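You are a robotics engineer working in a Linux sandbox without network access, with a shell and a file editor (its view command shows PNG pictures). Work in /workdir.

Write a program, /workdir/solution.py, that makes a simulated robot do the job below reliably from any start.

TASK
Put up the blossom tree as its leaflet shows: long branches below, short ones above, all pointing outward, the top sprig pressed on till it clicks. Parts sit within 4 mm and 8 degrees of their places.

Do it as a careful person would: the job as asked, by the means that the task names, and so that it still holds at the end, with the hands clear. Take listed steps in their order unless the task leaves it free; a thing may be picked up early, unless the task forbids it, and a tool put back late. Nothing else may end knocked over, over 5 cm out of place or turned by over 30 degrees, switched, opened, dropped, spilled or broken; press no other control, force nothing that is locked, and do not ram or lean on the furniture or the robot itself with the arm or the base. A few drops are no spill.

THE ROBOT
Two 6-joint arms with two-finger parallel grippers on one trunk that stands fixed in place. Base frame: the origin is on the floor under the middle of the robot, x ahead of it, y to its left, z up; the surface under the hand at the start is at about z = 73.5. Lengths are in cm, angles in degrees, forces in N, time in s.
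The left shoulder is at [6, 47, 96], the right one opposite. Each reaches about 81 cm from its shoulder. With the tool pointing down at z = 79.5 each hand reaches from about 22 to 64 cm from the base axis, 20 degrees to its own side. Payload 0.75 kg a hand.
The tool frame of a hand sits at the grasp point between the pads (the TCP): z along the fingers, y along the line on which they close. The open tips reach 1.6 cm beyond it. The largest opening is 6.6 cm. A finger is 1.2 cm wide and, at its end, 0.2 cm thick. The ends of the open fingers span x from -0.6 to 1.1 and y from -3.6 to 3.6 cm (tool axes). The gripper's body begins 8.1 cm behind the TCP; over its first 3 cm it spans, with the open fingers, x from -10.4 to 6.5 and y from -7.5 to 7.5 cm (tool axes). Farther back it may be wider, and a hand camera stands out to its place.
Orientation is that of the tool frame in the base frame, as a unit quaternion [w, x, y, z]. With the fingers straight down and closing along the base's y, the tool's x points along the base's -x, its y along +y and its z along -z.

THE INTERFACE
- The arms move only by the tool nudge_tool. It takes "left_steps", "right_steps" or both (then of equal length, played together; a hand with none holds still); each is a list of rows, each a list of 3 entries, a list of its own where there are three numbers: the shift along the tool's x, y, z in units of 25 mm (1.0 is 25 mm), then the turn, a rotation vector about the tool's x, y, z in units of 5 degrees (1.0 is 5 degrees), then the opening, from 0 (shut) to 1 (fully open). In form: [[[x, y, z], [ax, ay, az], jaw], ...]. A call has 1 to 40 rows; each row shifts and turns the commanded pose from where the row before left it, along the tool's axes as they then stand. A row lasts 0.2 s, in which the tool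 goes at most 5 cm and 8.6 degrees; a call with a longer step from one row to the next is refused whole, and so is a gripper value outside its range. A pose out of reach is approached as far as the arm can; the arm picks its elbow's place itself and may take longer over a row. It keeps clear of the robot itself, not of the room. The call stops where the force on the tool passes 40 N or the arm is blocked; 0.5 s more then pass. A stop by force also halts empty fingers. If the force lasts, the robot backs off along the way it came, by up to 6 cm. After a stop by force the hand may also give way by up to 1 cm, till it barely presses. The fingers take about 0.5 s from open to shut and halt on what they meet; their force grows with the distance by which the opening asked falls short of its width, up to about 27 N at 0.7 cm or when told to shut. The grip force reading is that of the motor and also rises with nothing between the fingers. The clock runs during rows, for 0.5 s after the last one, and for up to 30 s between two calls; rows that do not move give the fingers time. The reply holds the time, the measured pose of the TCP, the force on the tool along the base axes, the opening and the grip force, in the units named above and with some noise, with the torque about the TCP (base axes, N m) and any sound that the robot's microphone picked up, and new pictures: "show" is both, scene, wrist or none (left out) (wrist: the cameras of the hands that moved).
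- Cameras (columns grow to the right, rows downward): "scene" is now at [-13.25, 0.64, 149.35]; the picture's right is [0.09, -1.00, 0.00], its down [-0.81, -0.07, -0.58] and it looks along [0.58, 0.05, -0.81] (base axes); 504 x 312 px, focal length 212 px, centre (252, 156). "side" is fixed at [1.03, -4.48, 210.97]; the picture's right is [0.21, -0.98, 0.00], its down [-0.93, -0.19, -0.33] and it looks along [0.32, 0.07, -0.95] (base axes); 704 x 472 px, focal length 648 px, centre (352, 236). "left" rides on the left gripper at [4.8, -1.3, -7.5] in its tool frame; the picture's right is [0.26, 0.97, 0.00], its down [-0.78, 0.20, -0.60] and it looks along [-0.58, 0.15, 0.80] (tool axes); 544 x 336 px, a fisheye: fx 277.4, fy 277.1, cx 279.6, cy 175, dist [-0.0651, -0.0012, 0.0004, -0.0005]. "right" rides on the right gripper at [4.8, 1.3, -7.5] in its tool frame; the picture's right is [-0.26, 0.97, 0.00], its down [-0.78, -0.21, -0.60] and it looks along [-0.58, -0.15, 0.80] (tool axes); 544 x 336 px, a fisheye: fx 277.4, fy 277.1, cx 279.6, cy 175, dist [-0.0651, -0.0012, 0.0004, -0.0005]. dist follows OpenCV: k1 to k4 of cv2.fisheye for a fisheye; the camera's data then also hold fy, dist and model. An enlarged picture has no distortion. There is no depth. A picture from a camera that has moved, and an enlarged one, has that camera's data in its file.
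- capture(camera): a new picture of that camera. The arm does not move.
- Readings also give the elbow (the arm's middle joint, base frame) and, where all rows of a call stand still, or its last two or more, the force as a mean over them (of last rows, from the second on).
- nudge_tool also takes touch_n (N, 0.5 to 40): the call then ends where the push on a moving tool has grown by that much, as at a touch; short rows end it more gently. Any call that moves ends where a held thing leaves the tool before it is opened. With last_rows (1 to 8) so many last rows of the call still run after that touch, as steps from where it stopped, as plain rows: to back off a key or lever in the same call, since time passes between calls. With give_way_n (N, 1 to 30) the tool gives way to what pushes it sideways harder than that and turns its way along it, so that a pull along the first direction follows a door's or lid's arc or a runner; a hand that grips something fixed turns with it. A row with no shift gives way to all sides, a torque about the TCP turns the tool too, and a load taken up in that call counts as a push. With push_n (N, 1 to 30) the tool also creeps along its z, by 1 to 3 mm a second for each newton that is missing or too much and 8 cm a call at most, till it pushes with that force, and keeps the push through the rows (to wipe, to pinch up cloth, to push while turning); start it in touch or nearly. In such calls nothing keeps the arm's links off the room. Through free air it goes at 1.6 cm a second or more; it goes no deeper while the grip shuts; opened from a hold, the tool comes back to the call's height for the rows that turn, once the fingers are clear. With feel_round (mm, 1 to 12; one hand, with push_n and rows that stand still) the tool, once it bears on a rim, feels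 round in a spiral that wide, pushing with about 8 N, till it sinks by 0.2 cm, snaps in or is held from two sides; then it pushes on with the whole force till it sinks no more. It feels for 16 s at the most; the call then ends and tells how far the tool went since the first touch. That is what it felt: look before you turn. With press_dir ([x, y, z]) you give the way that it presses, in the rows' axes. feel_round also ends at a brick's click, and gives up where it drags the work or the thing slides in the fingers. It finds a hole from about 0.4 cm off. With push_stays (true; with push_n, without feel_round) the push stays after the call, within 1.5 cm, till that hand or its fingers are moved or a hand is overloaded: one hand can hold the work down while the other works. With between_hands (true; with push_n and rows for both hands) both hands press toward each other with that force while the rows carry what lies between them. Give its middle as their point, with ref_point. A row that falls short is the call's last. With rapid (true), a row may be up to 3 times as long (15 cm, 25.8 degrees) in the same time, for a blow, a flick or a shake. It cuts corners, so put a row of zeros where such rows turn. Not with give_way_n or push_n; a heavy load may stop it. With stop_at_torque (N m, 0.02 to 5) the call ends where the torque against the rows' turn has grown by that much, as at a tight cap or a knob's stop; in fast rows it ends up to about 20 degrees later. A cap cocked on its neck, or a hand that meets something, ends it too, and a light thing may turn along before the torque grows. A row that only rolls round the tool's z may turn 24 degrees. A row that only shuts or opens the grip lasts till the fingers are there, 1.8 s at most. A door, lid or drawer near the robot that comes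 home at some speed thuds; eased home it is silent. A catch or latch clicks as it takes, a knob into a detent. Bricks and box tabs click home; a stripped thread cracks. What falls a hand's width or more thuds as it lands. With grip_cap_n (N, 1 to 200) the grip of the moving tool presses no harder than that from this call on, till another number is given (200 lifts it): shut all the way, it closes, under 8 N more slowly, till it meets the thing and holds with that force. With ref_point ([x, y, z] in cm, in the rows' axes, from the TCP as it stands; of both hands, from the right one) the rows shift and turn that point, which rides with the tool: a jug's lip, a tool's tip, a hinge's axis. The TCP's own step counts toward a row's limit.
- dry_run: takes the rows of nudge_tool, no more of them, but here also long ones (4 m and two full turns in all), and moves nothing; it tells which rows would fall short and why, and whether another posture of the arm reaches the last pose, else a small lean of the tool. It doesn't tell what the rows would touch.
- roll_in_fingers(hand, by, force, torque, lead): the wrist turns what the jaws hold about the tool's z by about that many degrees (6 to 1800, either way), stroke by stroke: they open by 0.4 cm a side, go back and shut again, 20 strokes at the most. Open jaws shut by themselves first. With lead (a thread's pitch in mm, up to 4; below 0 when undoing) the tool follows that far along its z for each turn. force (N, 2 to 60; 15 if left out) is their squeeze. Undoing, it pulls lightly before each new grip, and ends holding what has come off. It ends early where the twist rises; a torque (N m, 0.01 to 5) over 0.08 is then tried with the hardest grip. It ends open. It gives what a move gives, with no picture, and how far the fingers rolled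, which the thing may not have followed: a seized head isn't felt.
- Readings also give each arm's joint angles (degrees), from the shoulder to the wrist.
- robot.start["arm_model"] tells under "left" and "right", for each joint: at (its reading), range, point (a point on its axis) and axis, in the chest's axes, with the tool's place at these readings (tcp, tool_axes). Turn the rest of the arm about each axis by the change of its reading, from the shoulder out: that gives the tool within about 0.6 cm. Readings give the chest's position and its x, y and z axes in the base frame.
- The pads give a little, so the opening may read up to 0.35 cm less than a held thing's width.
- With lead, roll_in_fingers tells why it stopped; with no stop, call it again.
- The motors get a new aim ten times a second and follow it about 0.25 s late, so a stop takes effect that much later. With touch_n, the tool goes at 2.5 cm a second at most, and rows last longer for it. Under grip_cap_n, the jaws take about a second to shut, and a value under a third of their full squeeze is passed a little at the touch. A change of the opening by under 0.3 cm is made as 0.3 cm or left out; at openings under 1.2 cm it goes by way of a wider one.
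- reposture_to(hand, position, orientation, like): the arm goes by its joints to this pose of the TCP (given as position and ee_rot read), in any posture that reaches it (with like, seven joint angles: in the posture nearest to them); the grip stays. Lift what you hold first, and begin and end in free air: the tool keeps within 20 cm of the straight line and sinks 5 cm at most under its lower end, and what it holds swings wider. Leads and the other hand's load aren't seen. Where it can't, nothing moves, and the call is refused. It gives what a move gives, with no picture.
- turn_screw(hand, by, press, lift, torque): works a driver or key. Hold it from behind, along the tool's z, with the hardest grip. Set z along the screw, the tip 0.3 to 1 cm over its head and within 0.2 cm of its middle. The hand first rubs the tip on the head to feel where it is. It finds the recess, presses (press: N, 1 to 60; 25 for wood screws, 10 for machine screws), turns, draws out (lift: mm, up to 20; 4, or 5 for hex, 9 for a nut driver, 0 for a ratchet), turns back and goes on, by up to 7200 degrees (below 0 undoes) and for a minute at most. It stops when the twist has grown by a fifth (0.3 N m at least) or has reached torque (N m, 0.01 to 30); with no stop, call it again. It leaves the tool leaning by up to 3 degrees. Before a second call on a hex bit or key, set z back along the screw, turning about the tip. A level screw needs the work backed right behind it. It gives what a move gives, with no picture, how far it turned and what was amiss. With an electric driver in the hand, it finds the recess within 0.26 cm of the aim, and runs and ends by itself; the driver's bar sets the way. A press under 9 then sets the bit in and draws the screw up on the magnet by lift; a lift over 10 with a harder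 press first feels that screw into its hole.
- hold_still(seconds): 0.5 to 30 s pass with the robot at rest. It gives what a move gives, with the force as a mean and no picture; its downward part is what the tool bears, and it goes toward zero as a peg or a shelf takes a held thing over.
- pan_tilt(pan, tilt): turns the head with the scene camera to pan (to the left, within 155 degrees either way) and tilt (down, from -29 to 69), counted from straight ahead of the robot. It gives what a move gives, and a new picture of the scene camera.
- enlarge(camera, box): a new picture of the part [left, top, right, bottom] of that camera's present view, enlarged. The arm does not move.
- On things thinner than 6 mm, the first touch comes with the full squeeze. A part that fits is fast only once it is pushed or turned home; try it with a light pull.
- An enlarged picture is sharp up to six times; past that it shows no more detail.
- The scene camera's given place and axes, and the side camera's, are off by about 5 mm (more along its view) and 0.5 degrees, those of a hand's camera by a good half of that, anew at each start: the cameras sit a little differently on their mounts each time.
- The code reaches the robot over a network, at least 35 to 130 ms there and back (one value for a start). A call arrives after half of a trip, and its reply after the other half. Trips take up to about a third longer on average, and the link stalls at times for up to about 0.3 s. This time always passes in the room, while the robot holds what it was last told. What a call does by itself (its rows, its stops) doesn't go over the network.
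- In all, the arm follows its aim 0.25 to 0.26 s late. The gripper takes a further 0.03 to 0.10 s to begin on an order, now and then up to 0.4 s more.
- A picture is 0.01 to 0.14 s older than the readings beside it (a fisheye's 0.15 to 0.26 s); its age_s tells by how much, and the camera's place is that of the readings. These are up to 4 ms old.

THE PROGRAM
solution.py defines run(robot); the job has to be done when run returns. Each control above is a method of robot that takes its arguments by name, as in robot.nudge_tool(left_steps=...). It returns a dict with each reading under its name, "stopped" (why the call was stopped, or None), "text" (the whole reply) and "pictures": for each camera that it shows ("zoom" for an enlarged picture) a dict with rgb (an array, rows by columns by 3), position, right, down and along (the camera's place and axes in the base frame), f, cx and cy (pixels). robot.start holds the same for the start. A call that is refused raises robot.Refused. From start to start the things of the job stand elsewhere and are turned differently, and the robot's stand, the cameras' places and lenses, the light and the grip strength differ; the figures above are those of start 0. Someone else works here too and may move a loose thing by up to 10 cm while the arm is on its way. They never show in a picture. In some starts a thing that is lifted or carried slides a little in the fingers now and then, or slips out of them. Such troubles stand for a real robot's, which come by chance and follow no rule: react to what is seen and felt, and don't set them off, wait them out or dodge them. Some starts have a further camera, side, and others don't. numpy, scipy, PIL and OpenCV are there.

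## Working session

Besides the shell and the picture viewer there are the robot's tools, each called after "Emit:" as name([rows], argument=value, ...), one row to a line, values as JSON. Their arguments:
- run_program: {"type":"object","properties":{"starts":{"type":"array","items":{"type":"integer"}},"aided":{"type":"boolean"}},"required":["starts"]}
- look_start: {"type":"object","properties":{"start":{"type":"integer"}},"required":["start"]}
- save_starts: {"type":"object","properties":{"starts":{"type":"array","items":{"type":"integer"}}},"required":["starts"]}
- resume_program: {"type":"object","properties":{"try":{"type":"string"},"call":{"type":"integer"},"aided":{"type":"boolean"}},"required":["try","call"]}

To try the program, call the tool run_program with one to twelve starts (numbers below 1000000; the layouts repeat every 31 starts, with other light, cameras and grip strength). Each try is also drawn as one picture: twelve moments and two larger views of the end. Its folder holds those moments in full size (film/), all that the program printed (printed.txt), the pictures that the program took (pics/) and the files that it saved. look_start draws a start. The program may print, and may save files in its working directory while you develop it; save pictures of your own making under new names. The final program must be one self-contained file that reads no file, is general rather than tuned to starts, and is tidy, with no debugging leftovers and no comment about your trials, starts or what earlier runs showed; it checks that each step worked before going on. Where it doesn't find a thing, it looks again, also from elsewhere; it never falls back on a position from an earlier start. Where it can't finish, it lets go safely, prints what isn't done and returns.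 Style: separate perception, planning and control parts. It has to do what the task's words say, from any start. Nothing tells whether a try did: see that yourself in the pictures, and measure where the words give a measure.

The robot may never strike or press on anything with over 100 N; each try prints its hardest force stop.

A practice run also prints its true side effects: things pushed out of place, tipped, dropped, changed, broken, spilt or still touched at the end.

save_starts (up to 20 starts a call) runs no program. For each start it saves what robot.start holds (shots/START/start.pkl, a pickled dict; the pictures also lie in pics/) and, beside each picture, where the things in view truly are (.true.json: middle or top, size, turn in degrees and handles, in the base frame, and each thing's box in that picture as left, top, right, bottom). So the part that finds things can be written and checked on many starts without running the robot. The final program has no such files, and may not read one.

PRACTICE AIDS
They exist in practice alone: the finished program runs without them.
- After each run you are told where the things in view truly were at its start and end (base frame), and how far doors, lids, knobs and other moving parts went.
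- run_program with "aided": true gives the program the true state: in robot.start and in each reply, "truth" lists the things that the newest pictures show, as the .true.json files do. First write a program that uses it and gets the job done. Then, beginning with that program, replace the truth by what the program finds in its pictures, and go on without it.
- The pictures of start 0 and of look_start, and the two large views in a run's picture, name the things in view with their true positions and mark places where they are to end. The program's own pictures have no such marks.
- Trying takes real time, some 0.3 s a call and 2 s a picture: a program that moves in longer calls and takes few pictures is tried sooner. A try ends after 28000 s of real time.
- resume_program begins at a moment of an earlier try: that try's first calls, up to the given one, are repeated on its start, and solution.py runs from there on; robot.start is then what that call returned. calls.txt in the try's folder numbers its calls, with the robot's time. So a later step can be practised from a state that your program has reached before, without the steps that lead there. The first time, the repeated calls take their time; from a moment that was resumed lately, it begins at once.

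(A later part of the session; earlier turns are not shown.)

Emit:
run_program(starts=[450,451,452,453,454,455,456,457,458,459,460,461])

```text
start 450: the program ran to its end; ended at 984 s after 605 calls; force stops 0; side effects: mai branch4 on the floor; picture: runs/063_start450/film.png
truly, at the start (base frame, cm): blue glazed pot middle [61.3, -14.6, 77.1], turned -23.0 degrees; tree trunk middle [40.4, -10.2, 82.7], turned 11.0 degrees; long branch middle [36.0, 16.6, 78.8], turned 88.0 degrees; long branch middle [46.0, 20.8, 75.6], turned 103.0 degrees; long branch middle [54.4, 16.0, 78.8], turned 88.0 degrees; long branch middle [54.8, 27.9, 75.1], turned -36.0 degrees; short branch middle [32.6, -30.0, 76.3], turned -29.0 degrees; short branch middle [52.8, 1.7, 76.4], turned 86.0 degrees; short branch middle [36.7, 1.3, 76.4], turned 38.0 degrees; top sprig middle [50.9, -32.1, 75.2], turned -26.0 degrees; blossom tree work board middle [60.9, -4.1, 75.4], turned -92.0 degrees
truly, at the end (base frame, cm): blue glazed pot middle [52.0, -9.2, 77.1], turned -23.0 degrees; tree trunk middle [52.0, -9.2, 85.0], turned -24.0 degrees; long branch middle [48.3, 0.5, 86.4], turned 111.0 degrees; long branch middle [61.7, -5.5, 87.2], turned 21.0 degrees; long branch middle [55.7, -19.0, 86.6], turned -69.0 degrees; long branch middle [42.2, -12.9, 87.4], turned -159.0 degrees; short branch middle [14.1, -47.2, 1.4], turned -41.0 degrees; short branch middle [52.7, -3.3, 92.3], turned 86.0 degrees; short branch middle [57.3, -11.9, 91.5], turned -24.0 degrees; top sprig middle [50.9, -32.1, 75.2], turned -26.0 degrees
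truly, parts that move: red gift box left front ear turns from 90 (shut) to 0 (open) degrees: -0 at the start, -0 to -0 on the way, -0 at the end; red gift box front wall turns from 90 (shut) to 0 (open) degrees: 0 at the start, 0 to 0 on the way, 0 at the end; red gift box right front ear turns from 90 (shut) to 0 (open) degrees: -0 at the start, -0 to -0 on the way, -0 at the end
Setback: the trunk is not where it was.
Setback: the right arm stopped: stopped in row 5 (right hand): the held thing left the tool; the commanded pose is now the measured one.
Giving up: not found: short.
Not mounted: short, sprig

start 451: the program ran to its end; ended at 882 s after 499 calls; force stops 0; side effects: none; picture: runs/063_start451/film.png
truly, at the start (base frame, cm): blue glazed pot middle [53.7, -4.5, 77.1], turned -105.0 degrees; tree trunk middle [35.6, -7.5, 82.7], turned -13.0 degrees; long branch middle [33.0, 24.6, 75.3], turned 77.0 degrees; long branch middle [35.8, 6.6, 76.0], turned 169.0 degrees; long branch middle [46.6, 25.6, 75.3], turned 103.0 degrees; long branch middle [61.1, 18.3, 78.8], turned 92.0 degrees; short branch middle [42.1, -33.6, 75.5], turned -9.0 degrees; short branch middle [52.3, -27.0, 75.9], turned -117.0 degrees; short branch middle [52.7, -22.4, 76.0], turned 147.0 degrees; top sprig middle [47.1, 7.6, 75.5], turned -99.0 degrees; blossom tree work board middle [59.9, -1.6, 75.4], turned -88.0 degrees
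truly, at the end (base frame, cm): blue glazed pot middle [53.7, -4.5, 77.1], turned -105.0 degrees; tree trunk middle [53.7, -4.5, 85.0], turned -14.0 degrees; long branch middle [48.3, 4.5, 86.4], turned 121.0 degrees; long branch middle [59.1, -13.4, 86.6], turned -59.0 degrees; long branch middle [44.7, -9.9, 87.4], turned -149.0 degrees; long branch middle [62.6, 0.9, 87.2], turned 31.0 degrees; short branch middle [59.4, -6.2, 91.5], turned -14.0 degrees; short branch middle [50.2, -9.3, 91.9], turned -124.0 degrees; short branch middle [53.2, 1.5, 92.3], turned 96.0 degrees; top sprig middle [53.7, -4.2, 95.8], turned 85.0 degrees
truly, parts that move: red gift box front wall turns from 90 (shut) to 0 (open) degrees: 0 at the start, 0 to 0 on the way, 0 at the end; red gift box left front ear turns from 90 (shut) to 0 (open) degrees: -0 at the start, -0 to -0 on the way, -0 at the end; red gift box right front ear turns from 90 (shut) to 0 (open) degrees: -0 at the start, -0 to -0 on the way, -0 at the end
Setback: the short has moved.
The tree stands, and the sprig has clicked on.

start 452: the program ran to its end; ended at 871 s after 508 calls; force stops 0; side effects: none; picture: runs/063_start452/film.png
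truly, at the start (base frame, cm): blue glazed pot middle [49.7, -7.2, 77.1], turned 30.0 degrees; tree trunk middle [31.5, -5.2, 82.9], turned -89.0 degrees; long branch middle [29.0, 6.9, 76.6], turned -88.0 degrees; long branch middle [38.4, 14.8, 78.8], turned 91.0 degrees; long branch middle [47.6, 15.0, 78.8], turned 91.0 degrees; long branch middle [59.5, 22.7, 75.4], turned 180.0 degrees; short branch middle [28.3, -12.6, 76.4], turned -158.0 degrees; short branch middle [30.1, -33.6, 75.5], turned 59.0 degrees; short branch middle [49.3, -29.6, 76.4], turned -127.0 degrees; top sprig middle [42.0, -27.9, 75.5], turned -23.0 degrees; blossom tree work board middle [55.0, -4.9, 75.4], turned -89.0 degrees; blossom tree leaflet middle [74.9, -4.6, 87.7], turned -89.0 degrees
truly, at the end (base frame, cm): blue glazed pot middle [49.7, -7.2, 77.1], turned 30.0 degrees; tree trunk middle [49.7, -7.2, 85.0], turned 30.0 degrees; long branch middle [59.8, -10.0, 86.6], turned -15.0 degrees; long branch middle [39.7, -4.5, 86.4], turned 165.0 degrees; long branch middle [47.0, -17.3, 87.4], turned -105.0 degrees; long branch middle [52.5, 2.8, 87.2], turned 75.0 degrees; short branch middle [45.3, -3.2, 92.3], turned 140.0 degrees; short branch middle [50.5, -13.1, 91.9], turned -80.0 degrees; short branch middle [55.0, -4.5, 91.5], turned 30.0 degrees; top sprig middle [49.7, -7.0, 95.8], turned 106.0 degrees
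The tree stands, and the sprig has clicked on.

start 453: the program ran to its end; ended at 1266 s after 691 calls; force stops 0; side effects: none; picture: runs/063_start453/film.png
truly, at the start (base frame, cm): blue glazed pot middle [63.9, -15.2, 77.1], turned 75.0 degrees; tree trunk middle [53.0, 1.5, 78.8], turned -65.0 degrees; long branch middle [35.5, 18.1, 75.4], turned 116.0 degrees; long branch middle [43.3, 19.0, 75.4], turned 44.0 degrees; long branch middle [54.8, 12.0, 78.8], turned 92.0 degrees; long branch middle [64.0, 12.3, 78.8], turned 92.0 degrees; short branch middle [36.2, -29.0, 76.0], turned 128.0 degrees; short branch middle [50.0, -29.5, 76.4], turned 108.0 degrees; short branch middle [58.0, -33.7, 76.3], turned -100.0 degrees; top sprig middle [47.8, -18.7, 75.5], turned -148.0 degrees; blossom tree work board middle [62.4, -7.7, 75.4], turned -88.0 degrees
truly, at the end (base frame, cm): blue glazed pot middle [52.6, -15.4, 77.1], turned 93.0 degrees; tree trunk middle [52.6, -15.4, 85.0], turned 3.0 degrees; long branch middle [59.6, -7.7, 87.2], turned 48.0 degrees; long branch middle [44.9, -8.4, 86.4], turned 138.0 degrees; long branch middle [60.3, -22.5, 86.6], turned -42.0 degrees; long branch middle [45.5, -23.1, 87.4], turned -132.0 degrees; short branch middle [50.6, -21.1, 91.9], turned -107.0 degrees; short branch middle [50.5, -9.8, 92.3], turned 113.0 degrees; short branch middle [58.5, -15.4, 91.5], turned 3.0 degrees; top sprig middle [52.6, -15.2, 95.8], turned 82.0 degrees
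truly, parts that move: red gift box left front ear turns from 90 (shut) to 0 (open) degrees: -0 at the start, -0 to -0 on the way, -0 at the end; red gift box front wall turns from 90 (shut) to 0 (open) degrees: 0 at the start, 0 to 0 on the way, 0 at the end; red gift box right front ear turns from 90 (shut) to 0 (open) degrees: -0 at the start, -0 to -0 on the way, -0 at the end
Setback: the left hand was held up on its way.
Setback: the left hand was held up on its way.
The tree stands, and the sprig has clicked on.

start 454: the program ran to its end; ended at 894 s after 550 calls; force stops 0; side effects: none; picture: runs/063_start454/film.png
truly, at the start (base frame, cm): blue glazed pot middle [49.2, 0.1, 77.1], turned -93.0 degrees; tree trunk middle [31.7, 1.0, 82.9], turned -93.0 degrees; long branch middle [30.7, 21.0, 78.8], turned 87.0 degrees; long branch middle [39.9, 20.5, 78.8], turned 87.0 degrees; long branch middle [49.1, 20.0, 78.8], turned 87.0 degrees; long branch middle [62.9, 30.8, 75.1], turned -48.0 degrees; short branch middle [36.4, -23.0, 76.4], turned 174.0 degrees; short branch middle [37.9, -7.9, 76.4], turned 176.0 degrees; short branch middle [49.7, -20.3, 76.4], turned -87.0 degrees; top sprig middle [59.9, -8.5, 75.5], turned -52.0 degrees; blossom tree work board middle [55.2, -0.2, 75.4], turned -93.0 degrees
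truly, at the end (base frame, cm): blue glazed pot middle [49.2, 0.1, 77.1], turned -93.0 degrees; tree trunk middle [49.2, 0.0, 85.0], turned -93.0 degrees; long branch middle [56.9, 7.1, 86.4], turned 42.0 degrees; long branch middle [42.2, 7.7, 87.4], turned 132.0 degrees; long branch middle [41.5, -7.0, 86.6], turned -138.0 degrees; long branch middle [56.3, -7.6, 87.2], turned -48.0 degrees; short branch middle [55.0, 1.6, 92.3], turned 17.0 degrees; short branch middle [48.7, -5.9, 91.5], turned -93.0 degrees; short branch middle [43.8, 2.6, 91.9], turned 157.0 degrees; top sprig middle [49.0, 0.0, 95.8], turned -179.0 degrees
The tree stands, and the sprig has clicked on.

start 455: the program ran to its end; ended at 944 s after 529 calls; force stops 0; side effects: none; picture: runs/063_start455/film.png
truly, at the start (base frame, cm): blue glazed pot middle [50.7, -6.3, 77.1], turned 26.0 degrees; tree trunk middle [33.6, 1.7, 82.7], turned 164.0 degrees; long branch middle [30.5, 16.6, 78.8], turned 90.0 degrees; long branch middle [39.7, 16.5, 78.8], turned 90.0 degrees; long branch middle [48.9, 16.5, 78.8], turned 90.0 degrees; long branch middle [62.0, 12.9, 75.9], turned 102.0 degrees; short branch middle [36.3, -14.7, 76.4], turned 47.0 degrees; short branch middle [21.5, -35.0, 75.1], turned -129.0 degrees; short branch middle [39.4, -24.0, 76.4], turned -153.0 degrees; top sprig middle [55.3, -22.4, 75.5], turned 89.0 degrees; blossom tree work board middle [55.9, -3.5, 75.4], turned -90.0 degrees; blossom tree leaflet middle [75.8, -3.7, 87.7], turned -90.0 degrees
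truly, at the end (base frame, cm): blue glazed pot middle [50.7, -6.3, 77.1], turned 26.0 degrees; tree trunk middle [50.7, -6.3, 85.0], turned 27.0 degrees; long branch middle [60.6, -9.4, 86.6], turned -18.0 degrees; long branch middle [53.8, 3.7, 87.2], turned 72.0 degrees; long branch middle [40.7, -3.1, 86.4], turned 162.0 degrees; long branch middle [47.5, -16.2, 87.4], turned -108.0 degrees; short branch middle [46.4, -2.1, 92.3], turned 137.0 degrees; short branch middle [51.2, -12.2, 91.9], turned -83.0 degrees; short branch middle [56.1, -3.7, 91.5], turned 27.0 degrees; top sprig middle [50.6, -6.0, 95.8], turned 107.0 degrees
Setback: the left arm stopped: stopped in row 5 (left hand): the held thing left the tool; the commanded pose is now the measured one.
The tree stands, and the sprig has clicked on.

start 456: the program ran to its end; ended at 880 s after 514 calls; force stops 0; side effects: none; picture: runs/063_start456/film.png
truly, at the start (base frame, cm): blue glazed pot middle [48.0, 3.1, 77.1], turned 58.0 degrees; tree trunk middle [31.5, 17.0, 78.8], turned 2.0 degrees; long branch middle [33.3, 27.6, 75.4], turned 124.0 degrees; long branch middle [40.4, 21.4, 78.8], turned 92.0 degrees; long branch middle [49.6, 21.7, 78.8], turned 92.0 degrees; long branch middle [60.3, 29.6, 75.3], turned 80.0 degrees; short branch middle [60.0, -15.2, 76.4], turned 161.0 degrees; short branch middle [26.1, -8.1, 75.3], turned -172.0 degrees; short branch middle [41.0, -10.8, 75.8], turned 42.0 degrees; top sprig middle [51.2, -25.2, 75.5], turned -48.0 degrees; blossom tree work board middle [57.4, 2.0, 75.4], turned -88.0 degrees
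truly, at the end (base frame, cm): blue glazed pot middle [48.0, 3.1, 77.1], turned 58.0 degrees; tree trunk middle [48.0, 3.1, 85.0], turned -121.0 degrees; long branch middle [58.1, 5.7, 86.4], turned 14.0 degrees; long branch middle [50.6, -7.0, 87.2], turned -76.0 degrees; long branch middle [37.9, 0.5, 86.6], turned -166.0 degrees; long branch middle [45.4, 13.2, 87.4], turned 104.0 degrees; short branch middle [44.8, -1.9, 91.5], turned -121.0 degrees; short branch middle [53.8, 1.8, 92.3], turned -11.0 degrees; short branch middle [44.4, 7.9, 91.9], turned 129.0 degrees; top sprig middle [48.0, 3.4, 95.8], turned 99.0 degrees
Setback: the fingers missed the long.
The tree stands, and the sprig has clicked on.

start 457: the program ran to its end; ended at 1085 s after 601 calls; force stops 0; side effects: none; picture: runs/063_start457/film.png
truly, at the start (base frame, cm): blue glazed pot middle [55.8, -1.8, 77.1], turned -63.0 degrees; tree trunk middle [40.7, -6.6, 82.9], turned -89.0 degrees; long branch middle [39.1, 6.0, 76.8], turned -75.0 degrees; long branch middle [47.4, 13.5, 78.8], turned 91.0 degrees; long branch middle [56.5, 19.1, 75.5], turned 90.0 degrees; long branch middle [60.2, -16.8, 76.0], turned 167.0 degrees; short branch middle [37.2, -20.7, 76.0], turned 30.0 degrees; short branch middle [40.0, -28.3, 76.4], turned 172.0 degrees; short branch middle [57.6, -33.3, 75.3], turned -96.0 degrees; top sprig middle [46.8, -16.8, 75.5], turned 145.0 degrees
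truly, at the end (base frame, cm): blue glazed pot middle [51.7, -7.6, 77.1], turned -43.0 degrees; tree trunk middle [51.7, -7.5, 85.0], turned -43.0 degrees; long branch middle [41.3, -7.9, 87.4], turned -178.0 degrees; long branch middle [62.1, -7.1, 87.2], turned 2.0 degrees; long branch middle [51.3, 2.9, 86.4], turned 92.0 degrees; long branch middle [52.1, -18.0, 86.6], turned -88.0 degrees; short branch middle [46.3, -10.0, 91.9], turned -153.0 degrees; short branch middle [54.3, -2.1, 92.3], turned 67.0 degrees; short branch middle [55.9, -11.8, 91.5], turned -43.0 degrees; top sprig middle [51.8, -7.3, 95.8], turned 56.0 degrees
truly, parts that move: red gift box front wall turns from 90 (shut) to 0 (open) degrees: 0 at the start, 0 to 0 on the way, 0 at the end; red gift box right front ear turns from 90 (shut) to 0 (open) degrees: -0 at the start, -0 to -0 on the way, -0 at the end; red gift box left front ear turns from 90 (shut) to 0 (open) degrees: -0 at the start, -0 to -0 on the way, -0 at the end
The tree stands, and the sprig has clicked on.

start 458: the program ran to its end; ended at 878 s after 511 calls; force stops 0; side effects: none; picture: runs/063_start458/film.png
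truly, at the start (base frame, cm): blue glazed pot middle [56.9, 6.7, 77.1], turned 85.0 degrees; tree trunk middle [35.9, -11.1, 82.7], turned -1.0 degrees; long branch middle [29.3, 20.6, 78.8], turned 92.0 degrees; long branch middle [38.5, 20.9, 78.8], turned 92.0 degrees; long branch middle [47.7, 21.2, 78.8], turned 92.0 degrees; long branch middle [56.8, 21.6, 78.8], turned 92.0 degrees; short branch middle [44.0, -17.3, 76.4], turned 170.0 degrees; short branch middle [47.1, -5.0, 76.4], turned 159.0 degrees; short branch middle [56.6, -9.6, 76.4], turned -51.0 degrees; top sprig middle [35.0, 7.7, 75.5], turned 48.0 degrees; blossom tree work board middle [55.5, 1.6, 75.4], turned -88.0 degrees; blossom tree leaflet middle [75.3, 2.3, 87.7], turned -88.0 degrees
truly, at the end (base frame, cm): blue glazed pot middle [56.9, 6.7, 77.1], turned 85.0 degrees; tree trunk middle [56.9, 6.7, 85.0], turned 86.0 degrees; long branch middle [49.1, -0.2, 86.4], turned -139.0 degrees; long branch middle [64.7, 13.7, 86.6], turned 41.0 degrees; long branch middle [63.8, -1.0, 87.4], turned -49.0 degrees; long branch middle [50.0, 14.5, 87.2], turned 131.0 degrees; short branch middle [51.1, 5.3, 92.3], turned -164.0 degrees; short branch middle [57.5, 12.7, 91.5], turned 86.0 degrees; short branch middle [62.3, 4.2, 91.9], turned -24.0 degrees; top sprig middle [56.7, 6.9, 95.8], turned 148.0 degrees
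The tree stands, and the sprig has clicked on.

start 459: the program ran to its end; ended at 995 s after 581 calls; force stops 0; side effects: none; picture: runs/063_start459/film.png
truly, at the start (base frame, cm): blue glazed pot middle [51.4, 4.6, 77.1], turned 170.0 degrees; tree trunk middle [36.2, 8.1, 82.7], turned -65.0 degrees; long branch middle [31.5, 27.0, 75.5], turned 87.0 degrees; long branch middle [41.6, 22.2, 78.8], turned 89.0 degrees; long branch middle [50.8, 22.0, 78.8], turned 89.0 degrees; long branch middle [60.0, 21.7, 78.8], turned 89.0 degrees; short branch middle [28.5, -17.1, 76.0], turned 91.0 degrees; short branch middle [44.0, -19.9, 76.4], turned 107.0 degrees; short branch middle [51.9, -28.3, 75.9], turned -93.0 degrees; top sprig middle [42.1, -7.8, 75.5], turned -159.0 degrees; blossom tree work board middle [57.5, 1.9, 75.4], turned -91.0 degrees
truly, at the end (base frame, cm): blue glazed pot middle [51.4, 4.6, 77.1], turned 170.0 degrees; tree trunk middle [51.4, 4.6, 85.0], turned -10.0 degrees; long branch middle [45.4, 13.1, 86.4], turned 125.0 degrees; long branch middle [59.9, 10.7, 87.2], turned 35.0 degrees; long branch middle [42.9, -1.4, 87.4], turned -145.0 degrees; long branch middle [57.5, -3.9, 86.6], turned -55.0 degrees; short branch middle [48.3, -0.4, 91.9], turned -120.0 degrees; short branch middle [57.3, 3.4, 91.5], turned -10.0 degrees; short branch middle [50.6, 10.5, 92.3], turned 100.0 degrees; top sprig middle [51.4, 4.9, 95.8], turned 98.0 degrees
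The tree stands, and the sprig has clicked on.

start 460: the program ran to its end; ended at 896 s after 506 calls; force stops 0; side effects: none; picture: runs/063_start460/film.png
truly, at the start (base frame, cm): blue glazed pot middle [48.8, -5.7, 77.1], turned 41.0 degrees; tree trunk middle [32.0, -6.3, 82.7], turned -4.0 degrees; long branch middle [30.7, 30.0, 75.3], turned -128.0 degrees; long branch middle [34.2, 7.5, 77.2], turned 151.0 degrees; long branch middle [50.1, 18.7, 78.8], turned 91.0 degrees; long branch middle [60.5, 26.4, 75.4], turned 81.0 degrees; short branch middle [28.2, -28.9, 75.5], turned 97.0 degrees; short branch middle [39.0, -33.8, 75.5], turned 70.0 degrees; short branch middle [49.9, -30.1, 75.5], turned 127.0 degrees; top sprig middle [57.1, -20.5, 75.5], turned 145.0 degrees; blossom tree work board middle [57.6, -1.0, 75.4], turned -89.0 degrees
truly, at the end (base frame, cm): blue glazed pot middle [48.8, -5.7, 77.1], turned 41.0 degrees; tree trunk middle [48.8, -5.7, 85.0], turned 39.0 degrees; long branch middle [38.4, -4.7, 86.4], turned 174.0 degrees; long branch middle [47.8, -16.1, 87.4], turned -96.0 degrees; long branch middle [49.8, 4.7, 87.2], turned 84.0 degrees; long branch middle [59.2, -6.7, 86.6], turned -6.0 degrees; short branch middle [53.6, -2.1, 91.5], turned 39.0 degrees; short branch middle [50.6, -11.4, 91.9], turned -71.0 degrees; short branch middle [43.8, -2.5, 92.3], turned 149.0 degrees; top sprig middle [48.6, -5.6, 95.8], turned 153.0 degrees
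The tree stands, and the sprig has clicked on.

start 461: the program ran to its end; ended at 976 s after 559 calls; force stops 0; side effects: none; picture: runs/063_start461/film.png
truly, at the start (base frame, cm): blue glazed pot middle [53.0, -3.4, 77.1], turned 23.0 degrees; tree trunk middle [33.8, -15.5, 78.7], turned -87.0 degrees; long branch middle [37.0, 16.1, 77.1], turned 105.0 degrees; long branch middle [42.6, 19.8, 78.8], turned 92.0 degrees; long branch middle [52.9, 14.3, 77.2], turned 128.0 degrees; long branch middle [59.0, 15.9, 77.1], turned -104.0 degrees; short branch middle [39.3, -21.7, 76.0], turned -12.0 degrees; short branch middle [47.3, -21.1, 76.4], turned 110.0 degrees; short branch middle [62.2, -29.9, 75.5], turned 4.0 degrees; top sprig middle [64.2, -18.3, 75.5], turned 141.0 degrees; blossom tree work board middle [59.5, 0.4, 75.4], turned -88.0 degrees
truly, at the end (base frame, cm): blue glazed pot middle [53.0, -3.4, 77.1], turned 23.0 degrees; tree trunk middle [53.0, -3.4, 85.0], turned -158.0 degrees; long branch middle [49.0, -13.0, 87.2], turned -113.0 degrees; long branch middle [43.4, 0.6, 86.6], turned 157.0 degrees; long branch middle [57.1, 6.2, 87.4], turned 67.0 degrees; long branch middle [62.6, -7.5, 86.4], turned -23.0 degrees; short branch middle [53.0, 2.5, 91.9], turned 92.0 degrees; short branch middle [47.4, -5.5, 91.5], turned -158.0 degrees; short branch middle [56.9, -8.0, 92.3], turned -48.0 degrees; top sprig middle [52.8, -3.4, 95.8], turned -180.0 degrees
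truly, parts that move: red gift box right front ear turns from 90 (shut) to 0 (open) degrees: -0 at the start, -0 to -0 on the way, -0 at the end; red gift box front wall turns from 90 (shut) to 0 (open) degrees: 0 at the start, 0 to 0 on the way, 0 at the end; red gift box left front ear turns from 90 (shut) to 0 (open) degrees: -0 at the start, -0 to -0 on the way, -0 at the end
The tree stands, and the sprig has clicked on.
```

```bash
cd /workdir && grep -n -B14 -A6 "held up on its way" solution.py | head -80
```

```text
2258-            aims += np.linspace(0, 1, count + 1)[1:, None] * (force[1] @ jacobian(self.hand, self.q, force[0])[:3]) / STIFFNESS
2259-        self.command(np.repeat(aims, 2, 0)[:-1] if corners else aims, pace, rest)
2260-        if free:
2261-            sag, band = lag(self.hand, self.read)
2262-            sliding = (self.read - before) * np.trunc(sense[-1]) > np.radians(0.08)
2263-            self.learn(np.where(sliding, self.aim - self.read - sag - sense[-1] * band, self.extra), 0.4 if corners else 0.7)
2264-
2265-    def glide(self, path, goal, slack, **options):
2266-        """Go through close joint waypoints that lead to a goal; the tool has to end within `slack` of it."""
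2267-        path = np.clip(path, np.minimum(JOINT_LOW - OVERTRAVEL, self.q), np.maximum(JOINT_HIGH + OVERTRAVEL, self.q))
2268-        if apart(forward(self.hand, path[-1]), goal)[0] > 0.3 * slack or np.abs(np.diff(path, axis=0)).max() > 0.3:
2269-            raise Setback(f"the {self.hand} arm can't reach that far")
2270-        self.follow(path, **options)
2271-        if apart(self.tool, goal)[0] > slack:
2272:            raise Setback(f"the {self.hand} hand was held up on its way")
2273-
2274-    def slide(self, goal, step=0.6, slack=1.0, **options):
2275-        """Move the tool in a straight line."""
2276-        self.glide(line(self.hand, self.q, goal, step), goal, slack, **options)
2277-
2278-    def relax(self, force=None):
```

View /workdir/runs/063_start450/film.png

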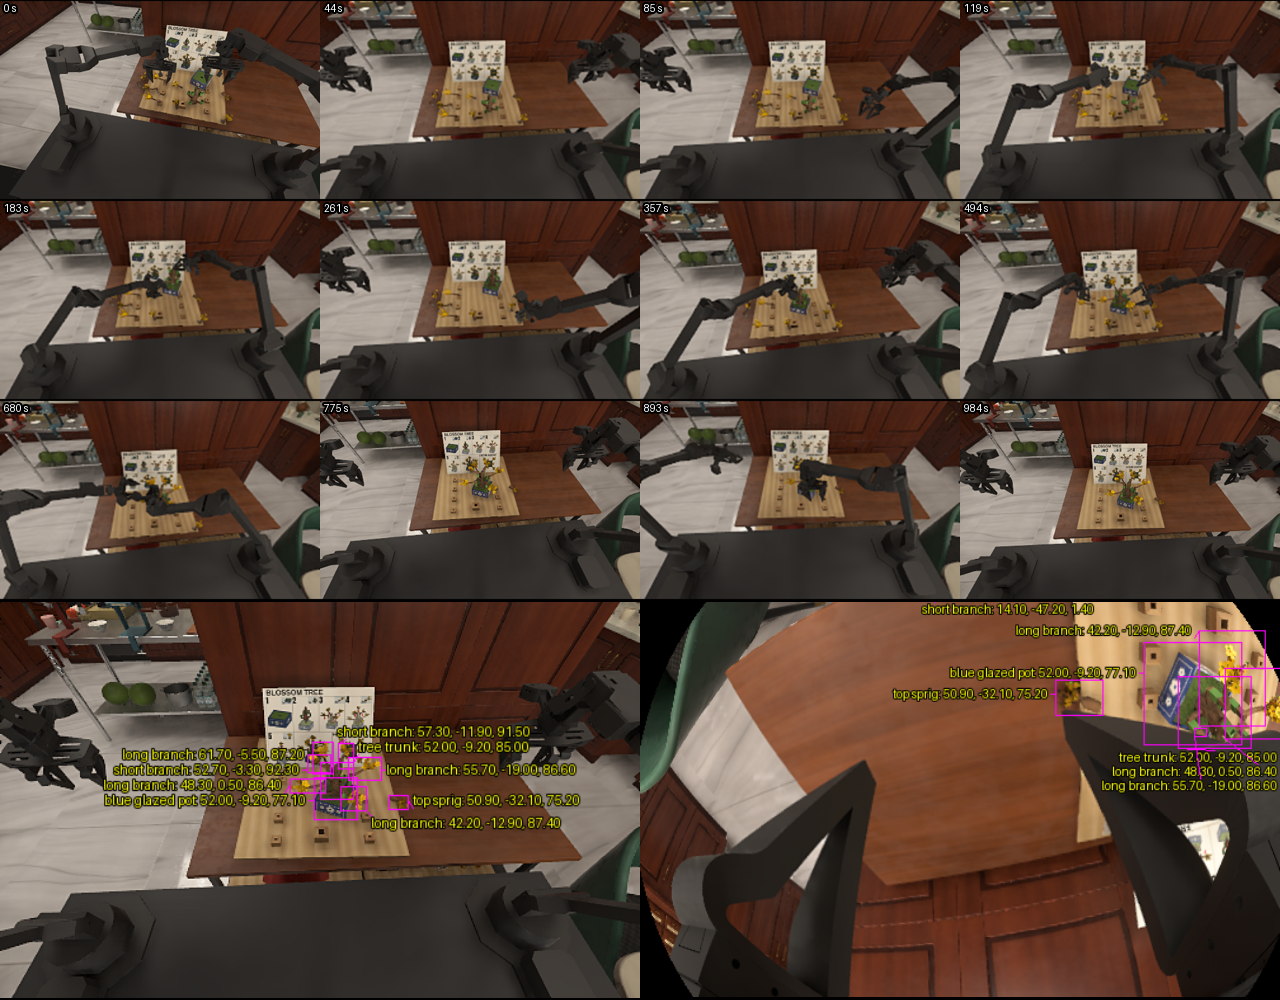

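```bash
cd /workdir && cat dev/use.sh && ls runs/063_start450/pics | tail -60 | tr '\n' ' '; tail -90 runs/063_start450/calls.txt | tr '\n' ';'; wc -l src/*.py
```

```text
#!/bin/bash
# solution.py := instrumented development version; optional checkpoint to resume from
cat > /workdir/solution.py <<EOT
import sys; sys.path[:0]=['/workdir/dev','/workdir/src']
import probe
def run(robot): probe.main(robot,'$1' or None)
EOT
603_zoom.json 603_zoom.png 605_zoom.json 605_zoom.png 608_scene.json 608_scene.png 609_zoom.json 609_zoom.png 610_zoom.json 610_zoom.png 611_zoom.json 611_zoom.png 612_zoom.json 612_zoom.png 613_zoom.json 613_zoom.png 614_zoom.json 614_zoom.png 616_zoom.json 616_zoom.png 618_zoom.json 618_zoom.png 620_zoom.json 620_zoom.png 622_zoom.json 622_zoom.png 624_zoom.json 624_zoom.png 626_zoom.json 626_zoom.png 628_zoom.json 628_zoom.png 630_zoom.json 630_zoom.png 632_zoom.json 632_zoom.png 634_zoom.json 634_zoom.png 636_zoom.json 636_zoom.png 638_zoom.json 638_zoom.png 641_scene.json 641_scene.png 642_zoom.json 642_zoom.png 643_zoom.json 643_zoom.png 644_zoom.json 644_zoom.png 645_zoom.json 645_zoom.png 646_zoom.json 646_zoom.png 647_zoom.json 647_zoom.png 649_zoom.json 649_zoom.png 651_zoom.json 651_zoom.png 516 845.5 s enlarge;517 845.6 s enlarge;518 845.7 s enlarge;519 852.1 s nudge_tool;520 852.1 s enlarge;521 856.4 s nudge_tool;522 856.4 s enlarge;523 860.6 s nudge_tool;524 860.7 s enlarge;525 864.6 s nudge_tool;526 864.7 s enlarge;527 869.7 s nudge_tool;528 869.8 s enlarge;529 873.2 s nudge_tool;530 873.2 s enlarge;531 875.3 s nudge_tool;532 875.4 s enlarge;533 878.6 s nudge_tool;534 878.9 s enlarge;535 882.3 s nudge_tool;536 882.4 s enlarge;537 886.9 s nudge_tool;538 887.0 s enlarge;539 892.7 s nudge_tool;540 892.8 s enlarge;541 896.1 s nudge_tool;542 896.2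 s enlarge;543 898.1 s nudge_tool;544 898.1 s enlarge;545 901.4 s nudge_tool;546 901.5 s enlarge;547 903.5 s nudge_tool;548 903.6 s enlarge;549 908.4 s nudge_tool;550 908.5 s enlarge;551 911.2 s nudge_tool;552 911.2 s enlarge;553 913.1 s nudge_tool;554 913.2 s enlarge;555 915.2 s nudge_tool;556 915.3 s enlarge;557 917.1 s nudge_tool;558 917.2 s enlarge;559 922.5 s nudge_tool;560 924.9 s nudge_tool;561 926.0 s pan_tilt;562 926.0 s enlarge;563 926.1 s enlarge;564 926.2 s enlarge;565 926.3 s enlarge;566 926.4 s enlarge;567 926.4 s enlarge;568 930.9 s nudge_tool;569 931.0 s enlarge;570 936.4 s nudge_tool;571 936.5 s enlarge;572 940.4 s nudge_tool;573 940.5 s enlarge;574 942.4 s nudge_tool;575 942.5 s enlarge;576 945.3 s nudge_tool;577 945.4 s enlarge;578 947.3 s nudge_tool;579 947.4 s enlarge;580 949.9 s nudge_tool;581 949.9 s enlarge;582 953.0 s nudge_tool;583 953.1 s enlarge;584 955.2 s nudge_tool;585 955.2 s enlarge;586 957.3 s nudge_tool;587 957.4 s enlarge;588 959.0 s nudge_tool;589 959.1 s enlarge;590 961.2 s nudge_tool;591 961.3 s enlarge;592 964.4 s nudge_tool;593 966.7 s nudge_tool;594 967.8 s pan_tilt;595 967.9 s enlarge;596 968.0 s enlarge;597 968.0 s enlarge;598 968.1 s enlarge;599 968.2 s enlarge;600 968.2 s enlarge;601 973.5 s nudge_tool;602 973.5 s enlarge;603 979.0 s nudge_tool;604 979.0 s enlarge;605 984.3 s nudge_tool;   114 src/a_math.py
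    68 src/b_arm.py
   120 src/c_shapes.py
   138 src/d_models.py
    87 src/e_kit.py
   254 src/f_vision.py
   291 src/g_world.py
   132 src/h_motion.py
   112 src/i_grasps.py
   353 src/j_eyes.py
   171 src/k_control.py
   421 src/l_plan.py
   400 src/m_skills.py
   246 src/n_job.py
  2907 total
```

```bash
cd /workdir && cat src/h_motion.py && cat src/g_world.py | sed -n 1,140p
```

```text
from g_world import *

SAFE_GAP = 2.0
LEVERS = np.array([50.0, 45.0, 40.0, 14.0, 20.0, 10.0])


class Setback(Exception):
    """A step did not go as planned; the job goes on from a fresh look."""


def travel(a, b):
    """Rough length, in cm, of the move between two sets of joint angles."""
    return np.linalg.norm((np.asarray(b) - a) * LEVERS, axis=-1)


class Reach:
    """One arm, with what it carries, among obstacles."""

    def __init__(self, hand, things, opening, load=None, bounds=None, margin=0.0):
        self.hand, self.things, self.bounds = hand, things, bounds
        self.shape = gripper(opening)
        self.balls = self.shape.balls if load is None else np.r_[self.shape.balls, load]
        self.rear = self.balls[(self.balls[:, 2] > -14) & (np.hypot(*self.balls[:, :2].T) > 4.5)]
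        self.balls = self.balls + [0, 0, 0, margin]

    def tool_gap(self, T, enough=SAFE_GAP):
        return clearance(self.things, carry(T, self.balls), enough)

    def arm_gap(self, q, enough=SAFE_GAP):
        links, rear = arm_balls(self.hand, q), carry(forward(self.hand, q), self.rear)
        between = np.linalg.norm(links[..., :-1, None, :3] - rear[..., None, :, :3], axis=-1)
        own = (between - links[..., :-1, None, 3] - rear[..., None, :, 3]).min((-1, -2))
        return np.minimum(clearance(self.things, links, enough), own)

    def gap(self, q, enough=SAFE_GAP):
        T = forward(self.hand, q)
        gap = np.minimum(self.tool_gap(T, enough), self.arm_gap(q, enough))
        return gap if self.bounds is None else np.minimum(gap, self.bounds(T))

    def route(self, start, goal):
        """Joint-space waypoints from start to goal that keep clear of everything."""
        ends = np.array([start, goal])
        floors, widening = self.gap(ends) - 0.1, 0.1

        def free(a, b):
            if (min(abs(a[4]), abs(b[4])) < 0.2 or a[4] * b[4] < 0) and abs(a[3] - b[3]) > 0.2 + 1.6 * abs(a[4] - b[4]):
                return False
            q = np.linspace(a, b, 2 + int(travel(a, b) / 1.5))
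            need = np.minimum(SAFE_GAP - 0.01, (floors + widening * travel(q[:, None], ends)).min(1))
            return all((self.gap(q[part]) >= need[part]).all() for part in (slice(2, None, 5), slice(None)) if len(q[part]))

        if free(start, goal):
            return [start, goal]
        raised = [nearest_posture(self.hand, shift(z=up) @ forward(self.hand, q) @ shift(z=-back), q)
                  for up, back in ((6, 4), (0, 8), (14, 6), (10, 14)) for q in ends]
        trees = [[(start, None)], [(goal, None)]]
        for attempt in range(1500):
            side = attempt % 2
            if attempt < len(raised):
                target = raised[attempt]
            elif attempt < 300:
                centre = raised[RANDOM.integers(len(raised))] if attempt % 3 else np.mean(raised[-2:], 0)
                target = centre + RANDOM.normal(size=6) * RANDOM.choice([3, 8, 16]) / LEVERS
            else:
                side, widening = int(len(trees[1]) < len(trees[0])) if attempt % 4 else RANDOM.integers(2), 0.02
                centre = trees[side][RANDOM.integers(len(trees[side]) // 2, len(trees[side]))][0]
                tried = centre + RANDOM.normal(size=(12, 6)) * RANDOM.choice([1, 2, 4, 8]) / LEVERS
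                target = tried[(self.gap(tried, 4.0) - 9 * ~in_range(tried)).argmax()]
            if not in_range(target) or self.gap(target) < min(SAFE_GAP - 0.01, floors[side] + 5 * widening):
                continue
            links = [None, None]
            for s in (side, 1 - side):
                order = np.argsort(travel(np.array([node[0] for node in trees[s]]), target))
                links[s] = next((trees[s][i] for i in order[:2] if free(trees[s][i][0], target)), None)
            if links[0] and links[1]:
                return straighten(lineage(links[0])[::-1] + [target] + lineage(links[1]), free)
            for s in (0, 1):
                if links[s]:
                    trees[s].append((target, links[s]))
        return None

    def viewpoints(self, now, points, scenery, used=(), distance=(15, 24), rise=(25, 85), above=0.0, count=2500):
        """Postures, best first, from which the hand's camera sees the points from a new side, with the hand above a height."""
        target, mount = points.mean(0), camera_mount(self.hand)
        toward = (spin(2, RANDOM.uniform(-np.pi, np.pi, count)) @ spin(1, np.radians(RANDOM.uniform(*rise, count))))
        C = np.tile(np.eye(4), (count, 1, 1))
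        C[:, :3, :3] = (toward @ spin(1, np.pi / 2) @ spin(2, RANDOM.uniform(-np.pi, np.pi, count))
                        @ spin(0, RANDOM.uniform(-0.45, 0.15, count)) @ spin(1, RANDOM.uniform(-0.35, 0.35, count)))
        C[:, :3, 3] = target - toward[..., 0] * RANDOM.uniform(*distance, (count, 1))
        q = inverse(self.hand, C @ inv(mount)).reshape(-1, 6)
        side = np.repeat(-toward[..., 0], 2, 0)
        cost = travel(now, q) / 60 + 0.5 * (np.abs(q[:, 4]) < 0.3)
        for direction in used:
            cost += 3 * np.maximum(0.9 - np.arccos(np.clip(side @ direction, -1, 1)), 0)
        heights = (C @ inv(mount))[:, 2] @ np.c_[self.balls[:, :3], np.ones(len(self.balls))].T - self.balls[:, 3]
        order = np.flatnonzero(in_range(q) & np.repeat(heights.min(1) > above, 2))
        order, found = order[np.argsort(cost[order])], []
        for part in np.array_split(order, 1 + len(order) // 150):
            found += list(part[self.gap(q[part]) > SAFE_GAP - 0.01]) if len(part) else []
            if len(found) >= 70:
                break
        if not found:
            return []
        T = forward(self.hand, q[found])
        seen = in_sight(scenery, (T @ mount)[:, :3, 3], points) & in_sight([(self.shape, np.eye(4))], mount[:3, 3], apply(inv(T), points))
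        return list(q[found][np.argsort(cost[found] - 4 * seen.mean(1))[:4]])


def lineage(node):
    return [] if node is None else [node[0]] + lineage(node[1])


def straighten(path, free):
    for last in range(len(path) - 1, 1, -1):
        if free(path[0], path[last]):
            return [path[0]] + straighten(path[last:], free)
    return path if len(path) < 3 else [path[0]] + straighten(path[1:], free)


def along(hand, q, poses):
    """Joint angles that lead the tool from the posture q through the poses."""
    path = [q]
    for T in poses:
        path.append(nearest_posture(hand, T, path[-1]))


def line(hand, q, goal, step=0.6):
    """Joint angles along the straight way of the tool from the posture q to the pose goal."""
    T = forward(hand, q)
    far, angle = apart(T, goal)
    return along(hand, q, [blend(T, goal, t) for t in np.linspace(0, 1, 2 + int(max(far / step, angle / 3)))[1:]])
from f_vision import *

SHOT_SLACK, HOME = spread(0.03, 0.1), 0.25
STANDING, IN_SEAT = spread([0.15, 0.15, 0.03], [0.3, 0.3, 1]), spread([0.04, 0.04, 0.4], 1.5)
TABLE = Shape([block([0, -40, TABLE_TOP - BOARD_TOP - 5], [36, 90, 5]), block([45, 0, 40], [12, 120, 60])])
ROBOT = Shape([block([-12, 0, 70], [30, 70, 13.5]), block([-10, 0, 110], [12, 18, 40], 2)])


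def twists(F, point):
    """How a point moves and turns for each small step of the frame F along and about its own axes."""
    R = F[:3, :3]
    return np.block([[R, np.cross(R.T, point - F[:3, 3]).T], [np.zeros((3, 3)), R]])


class Body:
    """One thing of the kit, lying in the room or held in a hand."""

    def __init__(self, model):
        self.model = self.form = model
        self.hand, self.grasp, self.sure, self.failures = None, None, False, 0


class Lodging(NamedTuple):
    """A seat that a thing has entered, and how far the thing still stands out of it."""
    index: int
    seat: np.ndarray
    height: float


class Sight(NamedTuple):
    """A body in a view, the test of what hides it there, and the pose in which the view seems to show it."""
    view: View
    body: Body
    hides: object
    guess: np.ndarray


class Belief:
    """An extended Kalman filter over the joints' offsets, the cameras' mounts and the things' poses."""

    def __init__(self):
        self.value, self.cov = {}, np.zeros((0, 0))
        for hand in HANDS:
            self.put(("joints", hand), np.zeros(6), np.radians([1.5, 1.5, 1.5, 2.5, 2.5, 2.5]))
            self.put(hand, np.eye(4), spread(0.3, 0.4))
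        self.put("scene", np.eye(4), spread([0.5, 0.5, 1.0], 0.5))

    def copy(self):
        twin = Belief.__new__(Belief)
        twin.value, twin.cov = dict(self.value), self.cov.copy()
        return twin

    def span(self, key):
        first = 6 * list(self.value).index(key)
        return slice(first, first + 6)

    def put(self, key, value, sigma):
        """Set a part of the state anew; a body's doubt is about its middle, in the axes of the room or of its hand."""
        if key not in self.value:
            self.cov = np.pad(self.cov, (0, 6))
        self.value[key] = value
        at = self.span(key)
        self.cov[at], self.cov[:, at] = 0, 0
        self.loosen(key, sigma)

    def loosen(self, key, sigma, pivot=None):
        """Add doubt; a body may turn about a point of its own."""
        at, L = self.span(key), np.eye(6)
        if pivot is not None:
            L = twists(pose(p=apply(self.value[key], pivot)), apply(self.value[key], key.model.shape.middle))
        self.cov[at, at] += (L * np.square(sigma)) @ L.T

    def drop(self, key):
        at = self.span(key)
        self.cov = np.delete(np.delete(self.cov, at, 0), at, 1)
        del self.value[key]

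    def nudge(self, step):
        for key, s in zip(list(self.value), step.reshape(-1, 6)):
            T = self.value[key]
            if isinstance(key, Body):
                self.value[key] = moved(T, s, apply(T, key.model.shape.middle))
            else:
                self.value[key] = T + s if T.ndim == 1 else T @ pose(rot(s[3:]), s[:3])

    def tool(self, hand, joints):
        return forward(hand, joints[hand] + self.value["joints", hand])

    def camera(self, view):
        base = self.tool(view.camera, view.joints) @ camera_mount(view.camera) if view.camera in HANDS else view.given
        return base @ self.value[view.camera] @ self.value.get(view, np.eye(4))

    def place(self, body, joints):
        return self.value[body] if body.hand is None else self.tool(body.hand, joints) @ self.value[body]

    def swing(self, body, joints, point):
        """How a point that rides on the body moves and turns in the room with each part of the state."""
        middle, A = apply(self.place(body, joints), body.model.shape.middle), np.zeros((6, len(self.cov)))
        A[:, self.span(body)] = twists(pose(self.tool(body.hand, joints)[:3, :3] if body.hand else None, middle), point)
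        if body.hand:
            A[:, self.span(("joints", body.hand))] = jacobian(body.hand, joints[body.hand] + self.value["joints", body.hand], point)
        return A

    def sway(self, view, body):
        """The same for the body's middle as the view's camera sees it."""
        middle = apply(self.place(body, view.joints), body.model.shape.middle)
        A = self.swing(body, view.joints, middle)
        for key in (view.camera, view):
            if key in self.value:
                A[:, self.span(key)] = -twists(self.camera(view), middle)
        if view.camera in HANDS:
            A[:, self.span(("joints", view.camera))] -= jacobian(view.camera, view.joints[view.camera] + self.value["joints", view.camera], middle)
        return A

    def doubt(self, A):
        """The size, in cm and in degrees, of the error of a pose that changes with the state as A tells."""
        variance = np.diag(A @ self.cov @ A.T)
        return np.sqrt(variance[:3].sum()), np.degrees(np.sqrt(variance[3:].sum()))

    def hand_to(self, body, hand, joints):
        """From now on the body rides in that hand, or rests in the room."""
        T, at = self.place(body, joints), self.span(body)
        middle, F = apply(T, body.model.shape.middle), np.eye(len(self.cov))
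        F[at] = self.swing(body, joints, middle)
        if hand:
            tool = self.tool(hand, joints)
            F[at, self.span(("joints", hand))] -= jacobian(hand, joints[hand] + self.value["joints", hand], middle)
            F[at], T = np.kron(np.eye(2), tool[:3, :3].T) @ F[at], inv(tool) @ T
        self.value[body], self.cov, body.hand = T, F @ self.cov @ F.T, hand
        self.loosen(body, spread(0.02, 0.1))

    def tie(self, body, host, seat, sigma):
        """Set a body on a seat of its host, so that it shares the host's doubt."""
        self.value[body], F = self.value[host] @ seat, np.eye(len(self.cov))
        F[self.span(body)] = self.swing(host, None, apply(self.value[body], body.model.shape.middle))
        self.cov = F @ self.cov @ F.T
        self.loosen(body, sigma, np.zeros(3))

    def trace(self, sights):
        """Fit outlines to the edges that lie at the sights' guesses, and then to those within a shrinking reach.
```

```bash
cd /workdir && cp solution.py /tmp/final_v14.py && dev/use.sh && cat solution.py
```

```text
import sys; sys.path[:0]=['/workdir/dev','/workdir/src']
import probe
def run(robot): probe.main(robot,'' or None)
```

Emit:
run_program(starts=[450])

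```text
start 450: the program ran to its end; ended at 978 s after 554 calls; force stops 0; side effects: none; picture: runs/064_start450/film.png
truly, at the start (base frame, cm): blue glazed pot middle [61.3, -14.6, 77.1], turned -23.0 degrees; tree trunk middle [40.4, -10.2, 82.7], turned 11.0 degrees; long branch middle [36.0, 16.6, 78.8], turned 88.0 degrees; long branch middle [46.0, 20.8, 75.6], turned 103.0 degrees; long branch middle [54.4, 16.0, 78.8], turned 88.0 degrees; long branch middle [54.8, 27.9, 75.1], turned -36.0 degrees; short branch middle [32.6, -30.0, 76.3], turned -29.0 degrees; short branch middle [52.8, 1.7, 76.4], turned 86.0 degrees; short branch middle [36.7, 1.3, 76.4], turned 38.0 degrees; top sprig middle [50.9, -32.1, 75.2], turned -26.0 degrees; blossom tree work board middle [60.9, -4.1, 75.4], turned -92.0 degrees
truly, at the end (base frame, cm): blue glazed pot middle [51.7, -8.8, 77.1], turned -21.0 degrees; tree trunk middle [51.7, -8.8, 85.0], turned -22.0 degrees; long branch middle [47.5, 0.7, 86.4], turned 113.0 degrees; long branch middle [61.2, -4.6, 87.2], turned 23.0 degrees; long branch middle [55.8, -18.4, 86.6], turned -67.0 degrees; long branch middle [42.1, -13.0, 87.4], turned -157.0 degrees; short branch middle [47.5, -13.1, 91.9], turned -132.0 degrees; short branch middle [52.1, -2.8, 92.3], turned 88.0 degrees; short branch middle [57.1, -11.2, 91.5], turned -22.0 degrees; top sprig middle [51.8, -8.6, 95.8], turned 50.0 degrees
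truly, parts that move: red gift box front wall turns from 90 (shut) to 0 (open) degrees: 0 at the start, 0 to 0 on the way, 0 at the end; red gift box right front ear turns from 90 (shut) to 0 (open) degrees: -0 at the start, -0 to -0 on the way, -0 at the end; red gift box left front ear turns from 90 (shut) to 0 (open) degrees: -0 at the start, -0 to -0 on the way, -0 at the end
DONE
off 0.00/0.0 0.00/0.0 0.00/0.0 0.00/0.0 0.00/0.0 0.00/0.0 0.00/0.0 0.00/0.0 cpu 152 wall 995
```

```bash
cd /workdir && cp backup/solution_v14.py solution.py && wc -l solution.py && ls runs/064_start450 && wc -l runs/064_start450/log.txt && grep -n "bounds\|def over_table\|def drop" src/*.py | cut -c1-200
```

```text
2969 solution.py
calls.txt
ck
cmds.pkl
dump
film
film.png
log.txt
ov
pics
printed.txt
solution.py
436 runs/064_start450/log.txt
src/g_world.py:73:    def drop(self, key):
src/h_motion.py:19:    def __init__(self, hand, things, opening, load=None, bounds=None, margin=0.0):
src/h_motion.py:20:        self.hand, self.things, self.bounds = hand, things, bounds
src/h_motion.py:38:        return gap if self.bounds is None else np.minimum(gap, self.bounds(T))
src/m_skills.py:23:        room, load, bounds = self.room, self.room.load(hand), None
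src/m_skills.py:29:            load, bounds = carry(room.belief.value[load], load.model.shape.balls), lambda T: apply(T, middle)[..., 0, 0] - edge + SAFE_GAP
src/m_skills.py:30:        return Reach(hand, room.obstacles(hand), max(opening, room.openings[hand]), load, bounds, margin)
```

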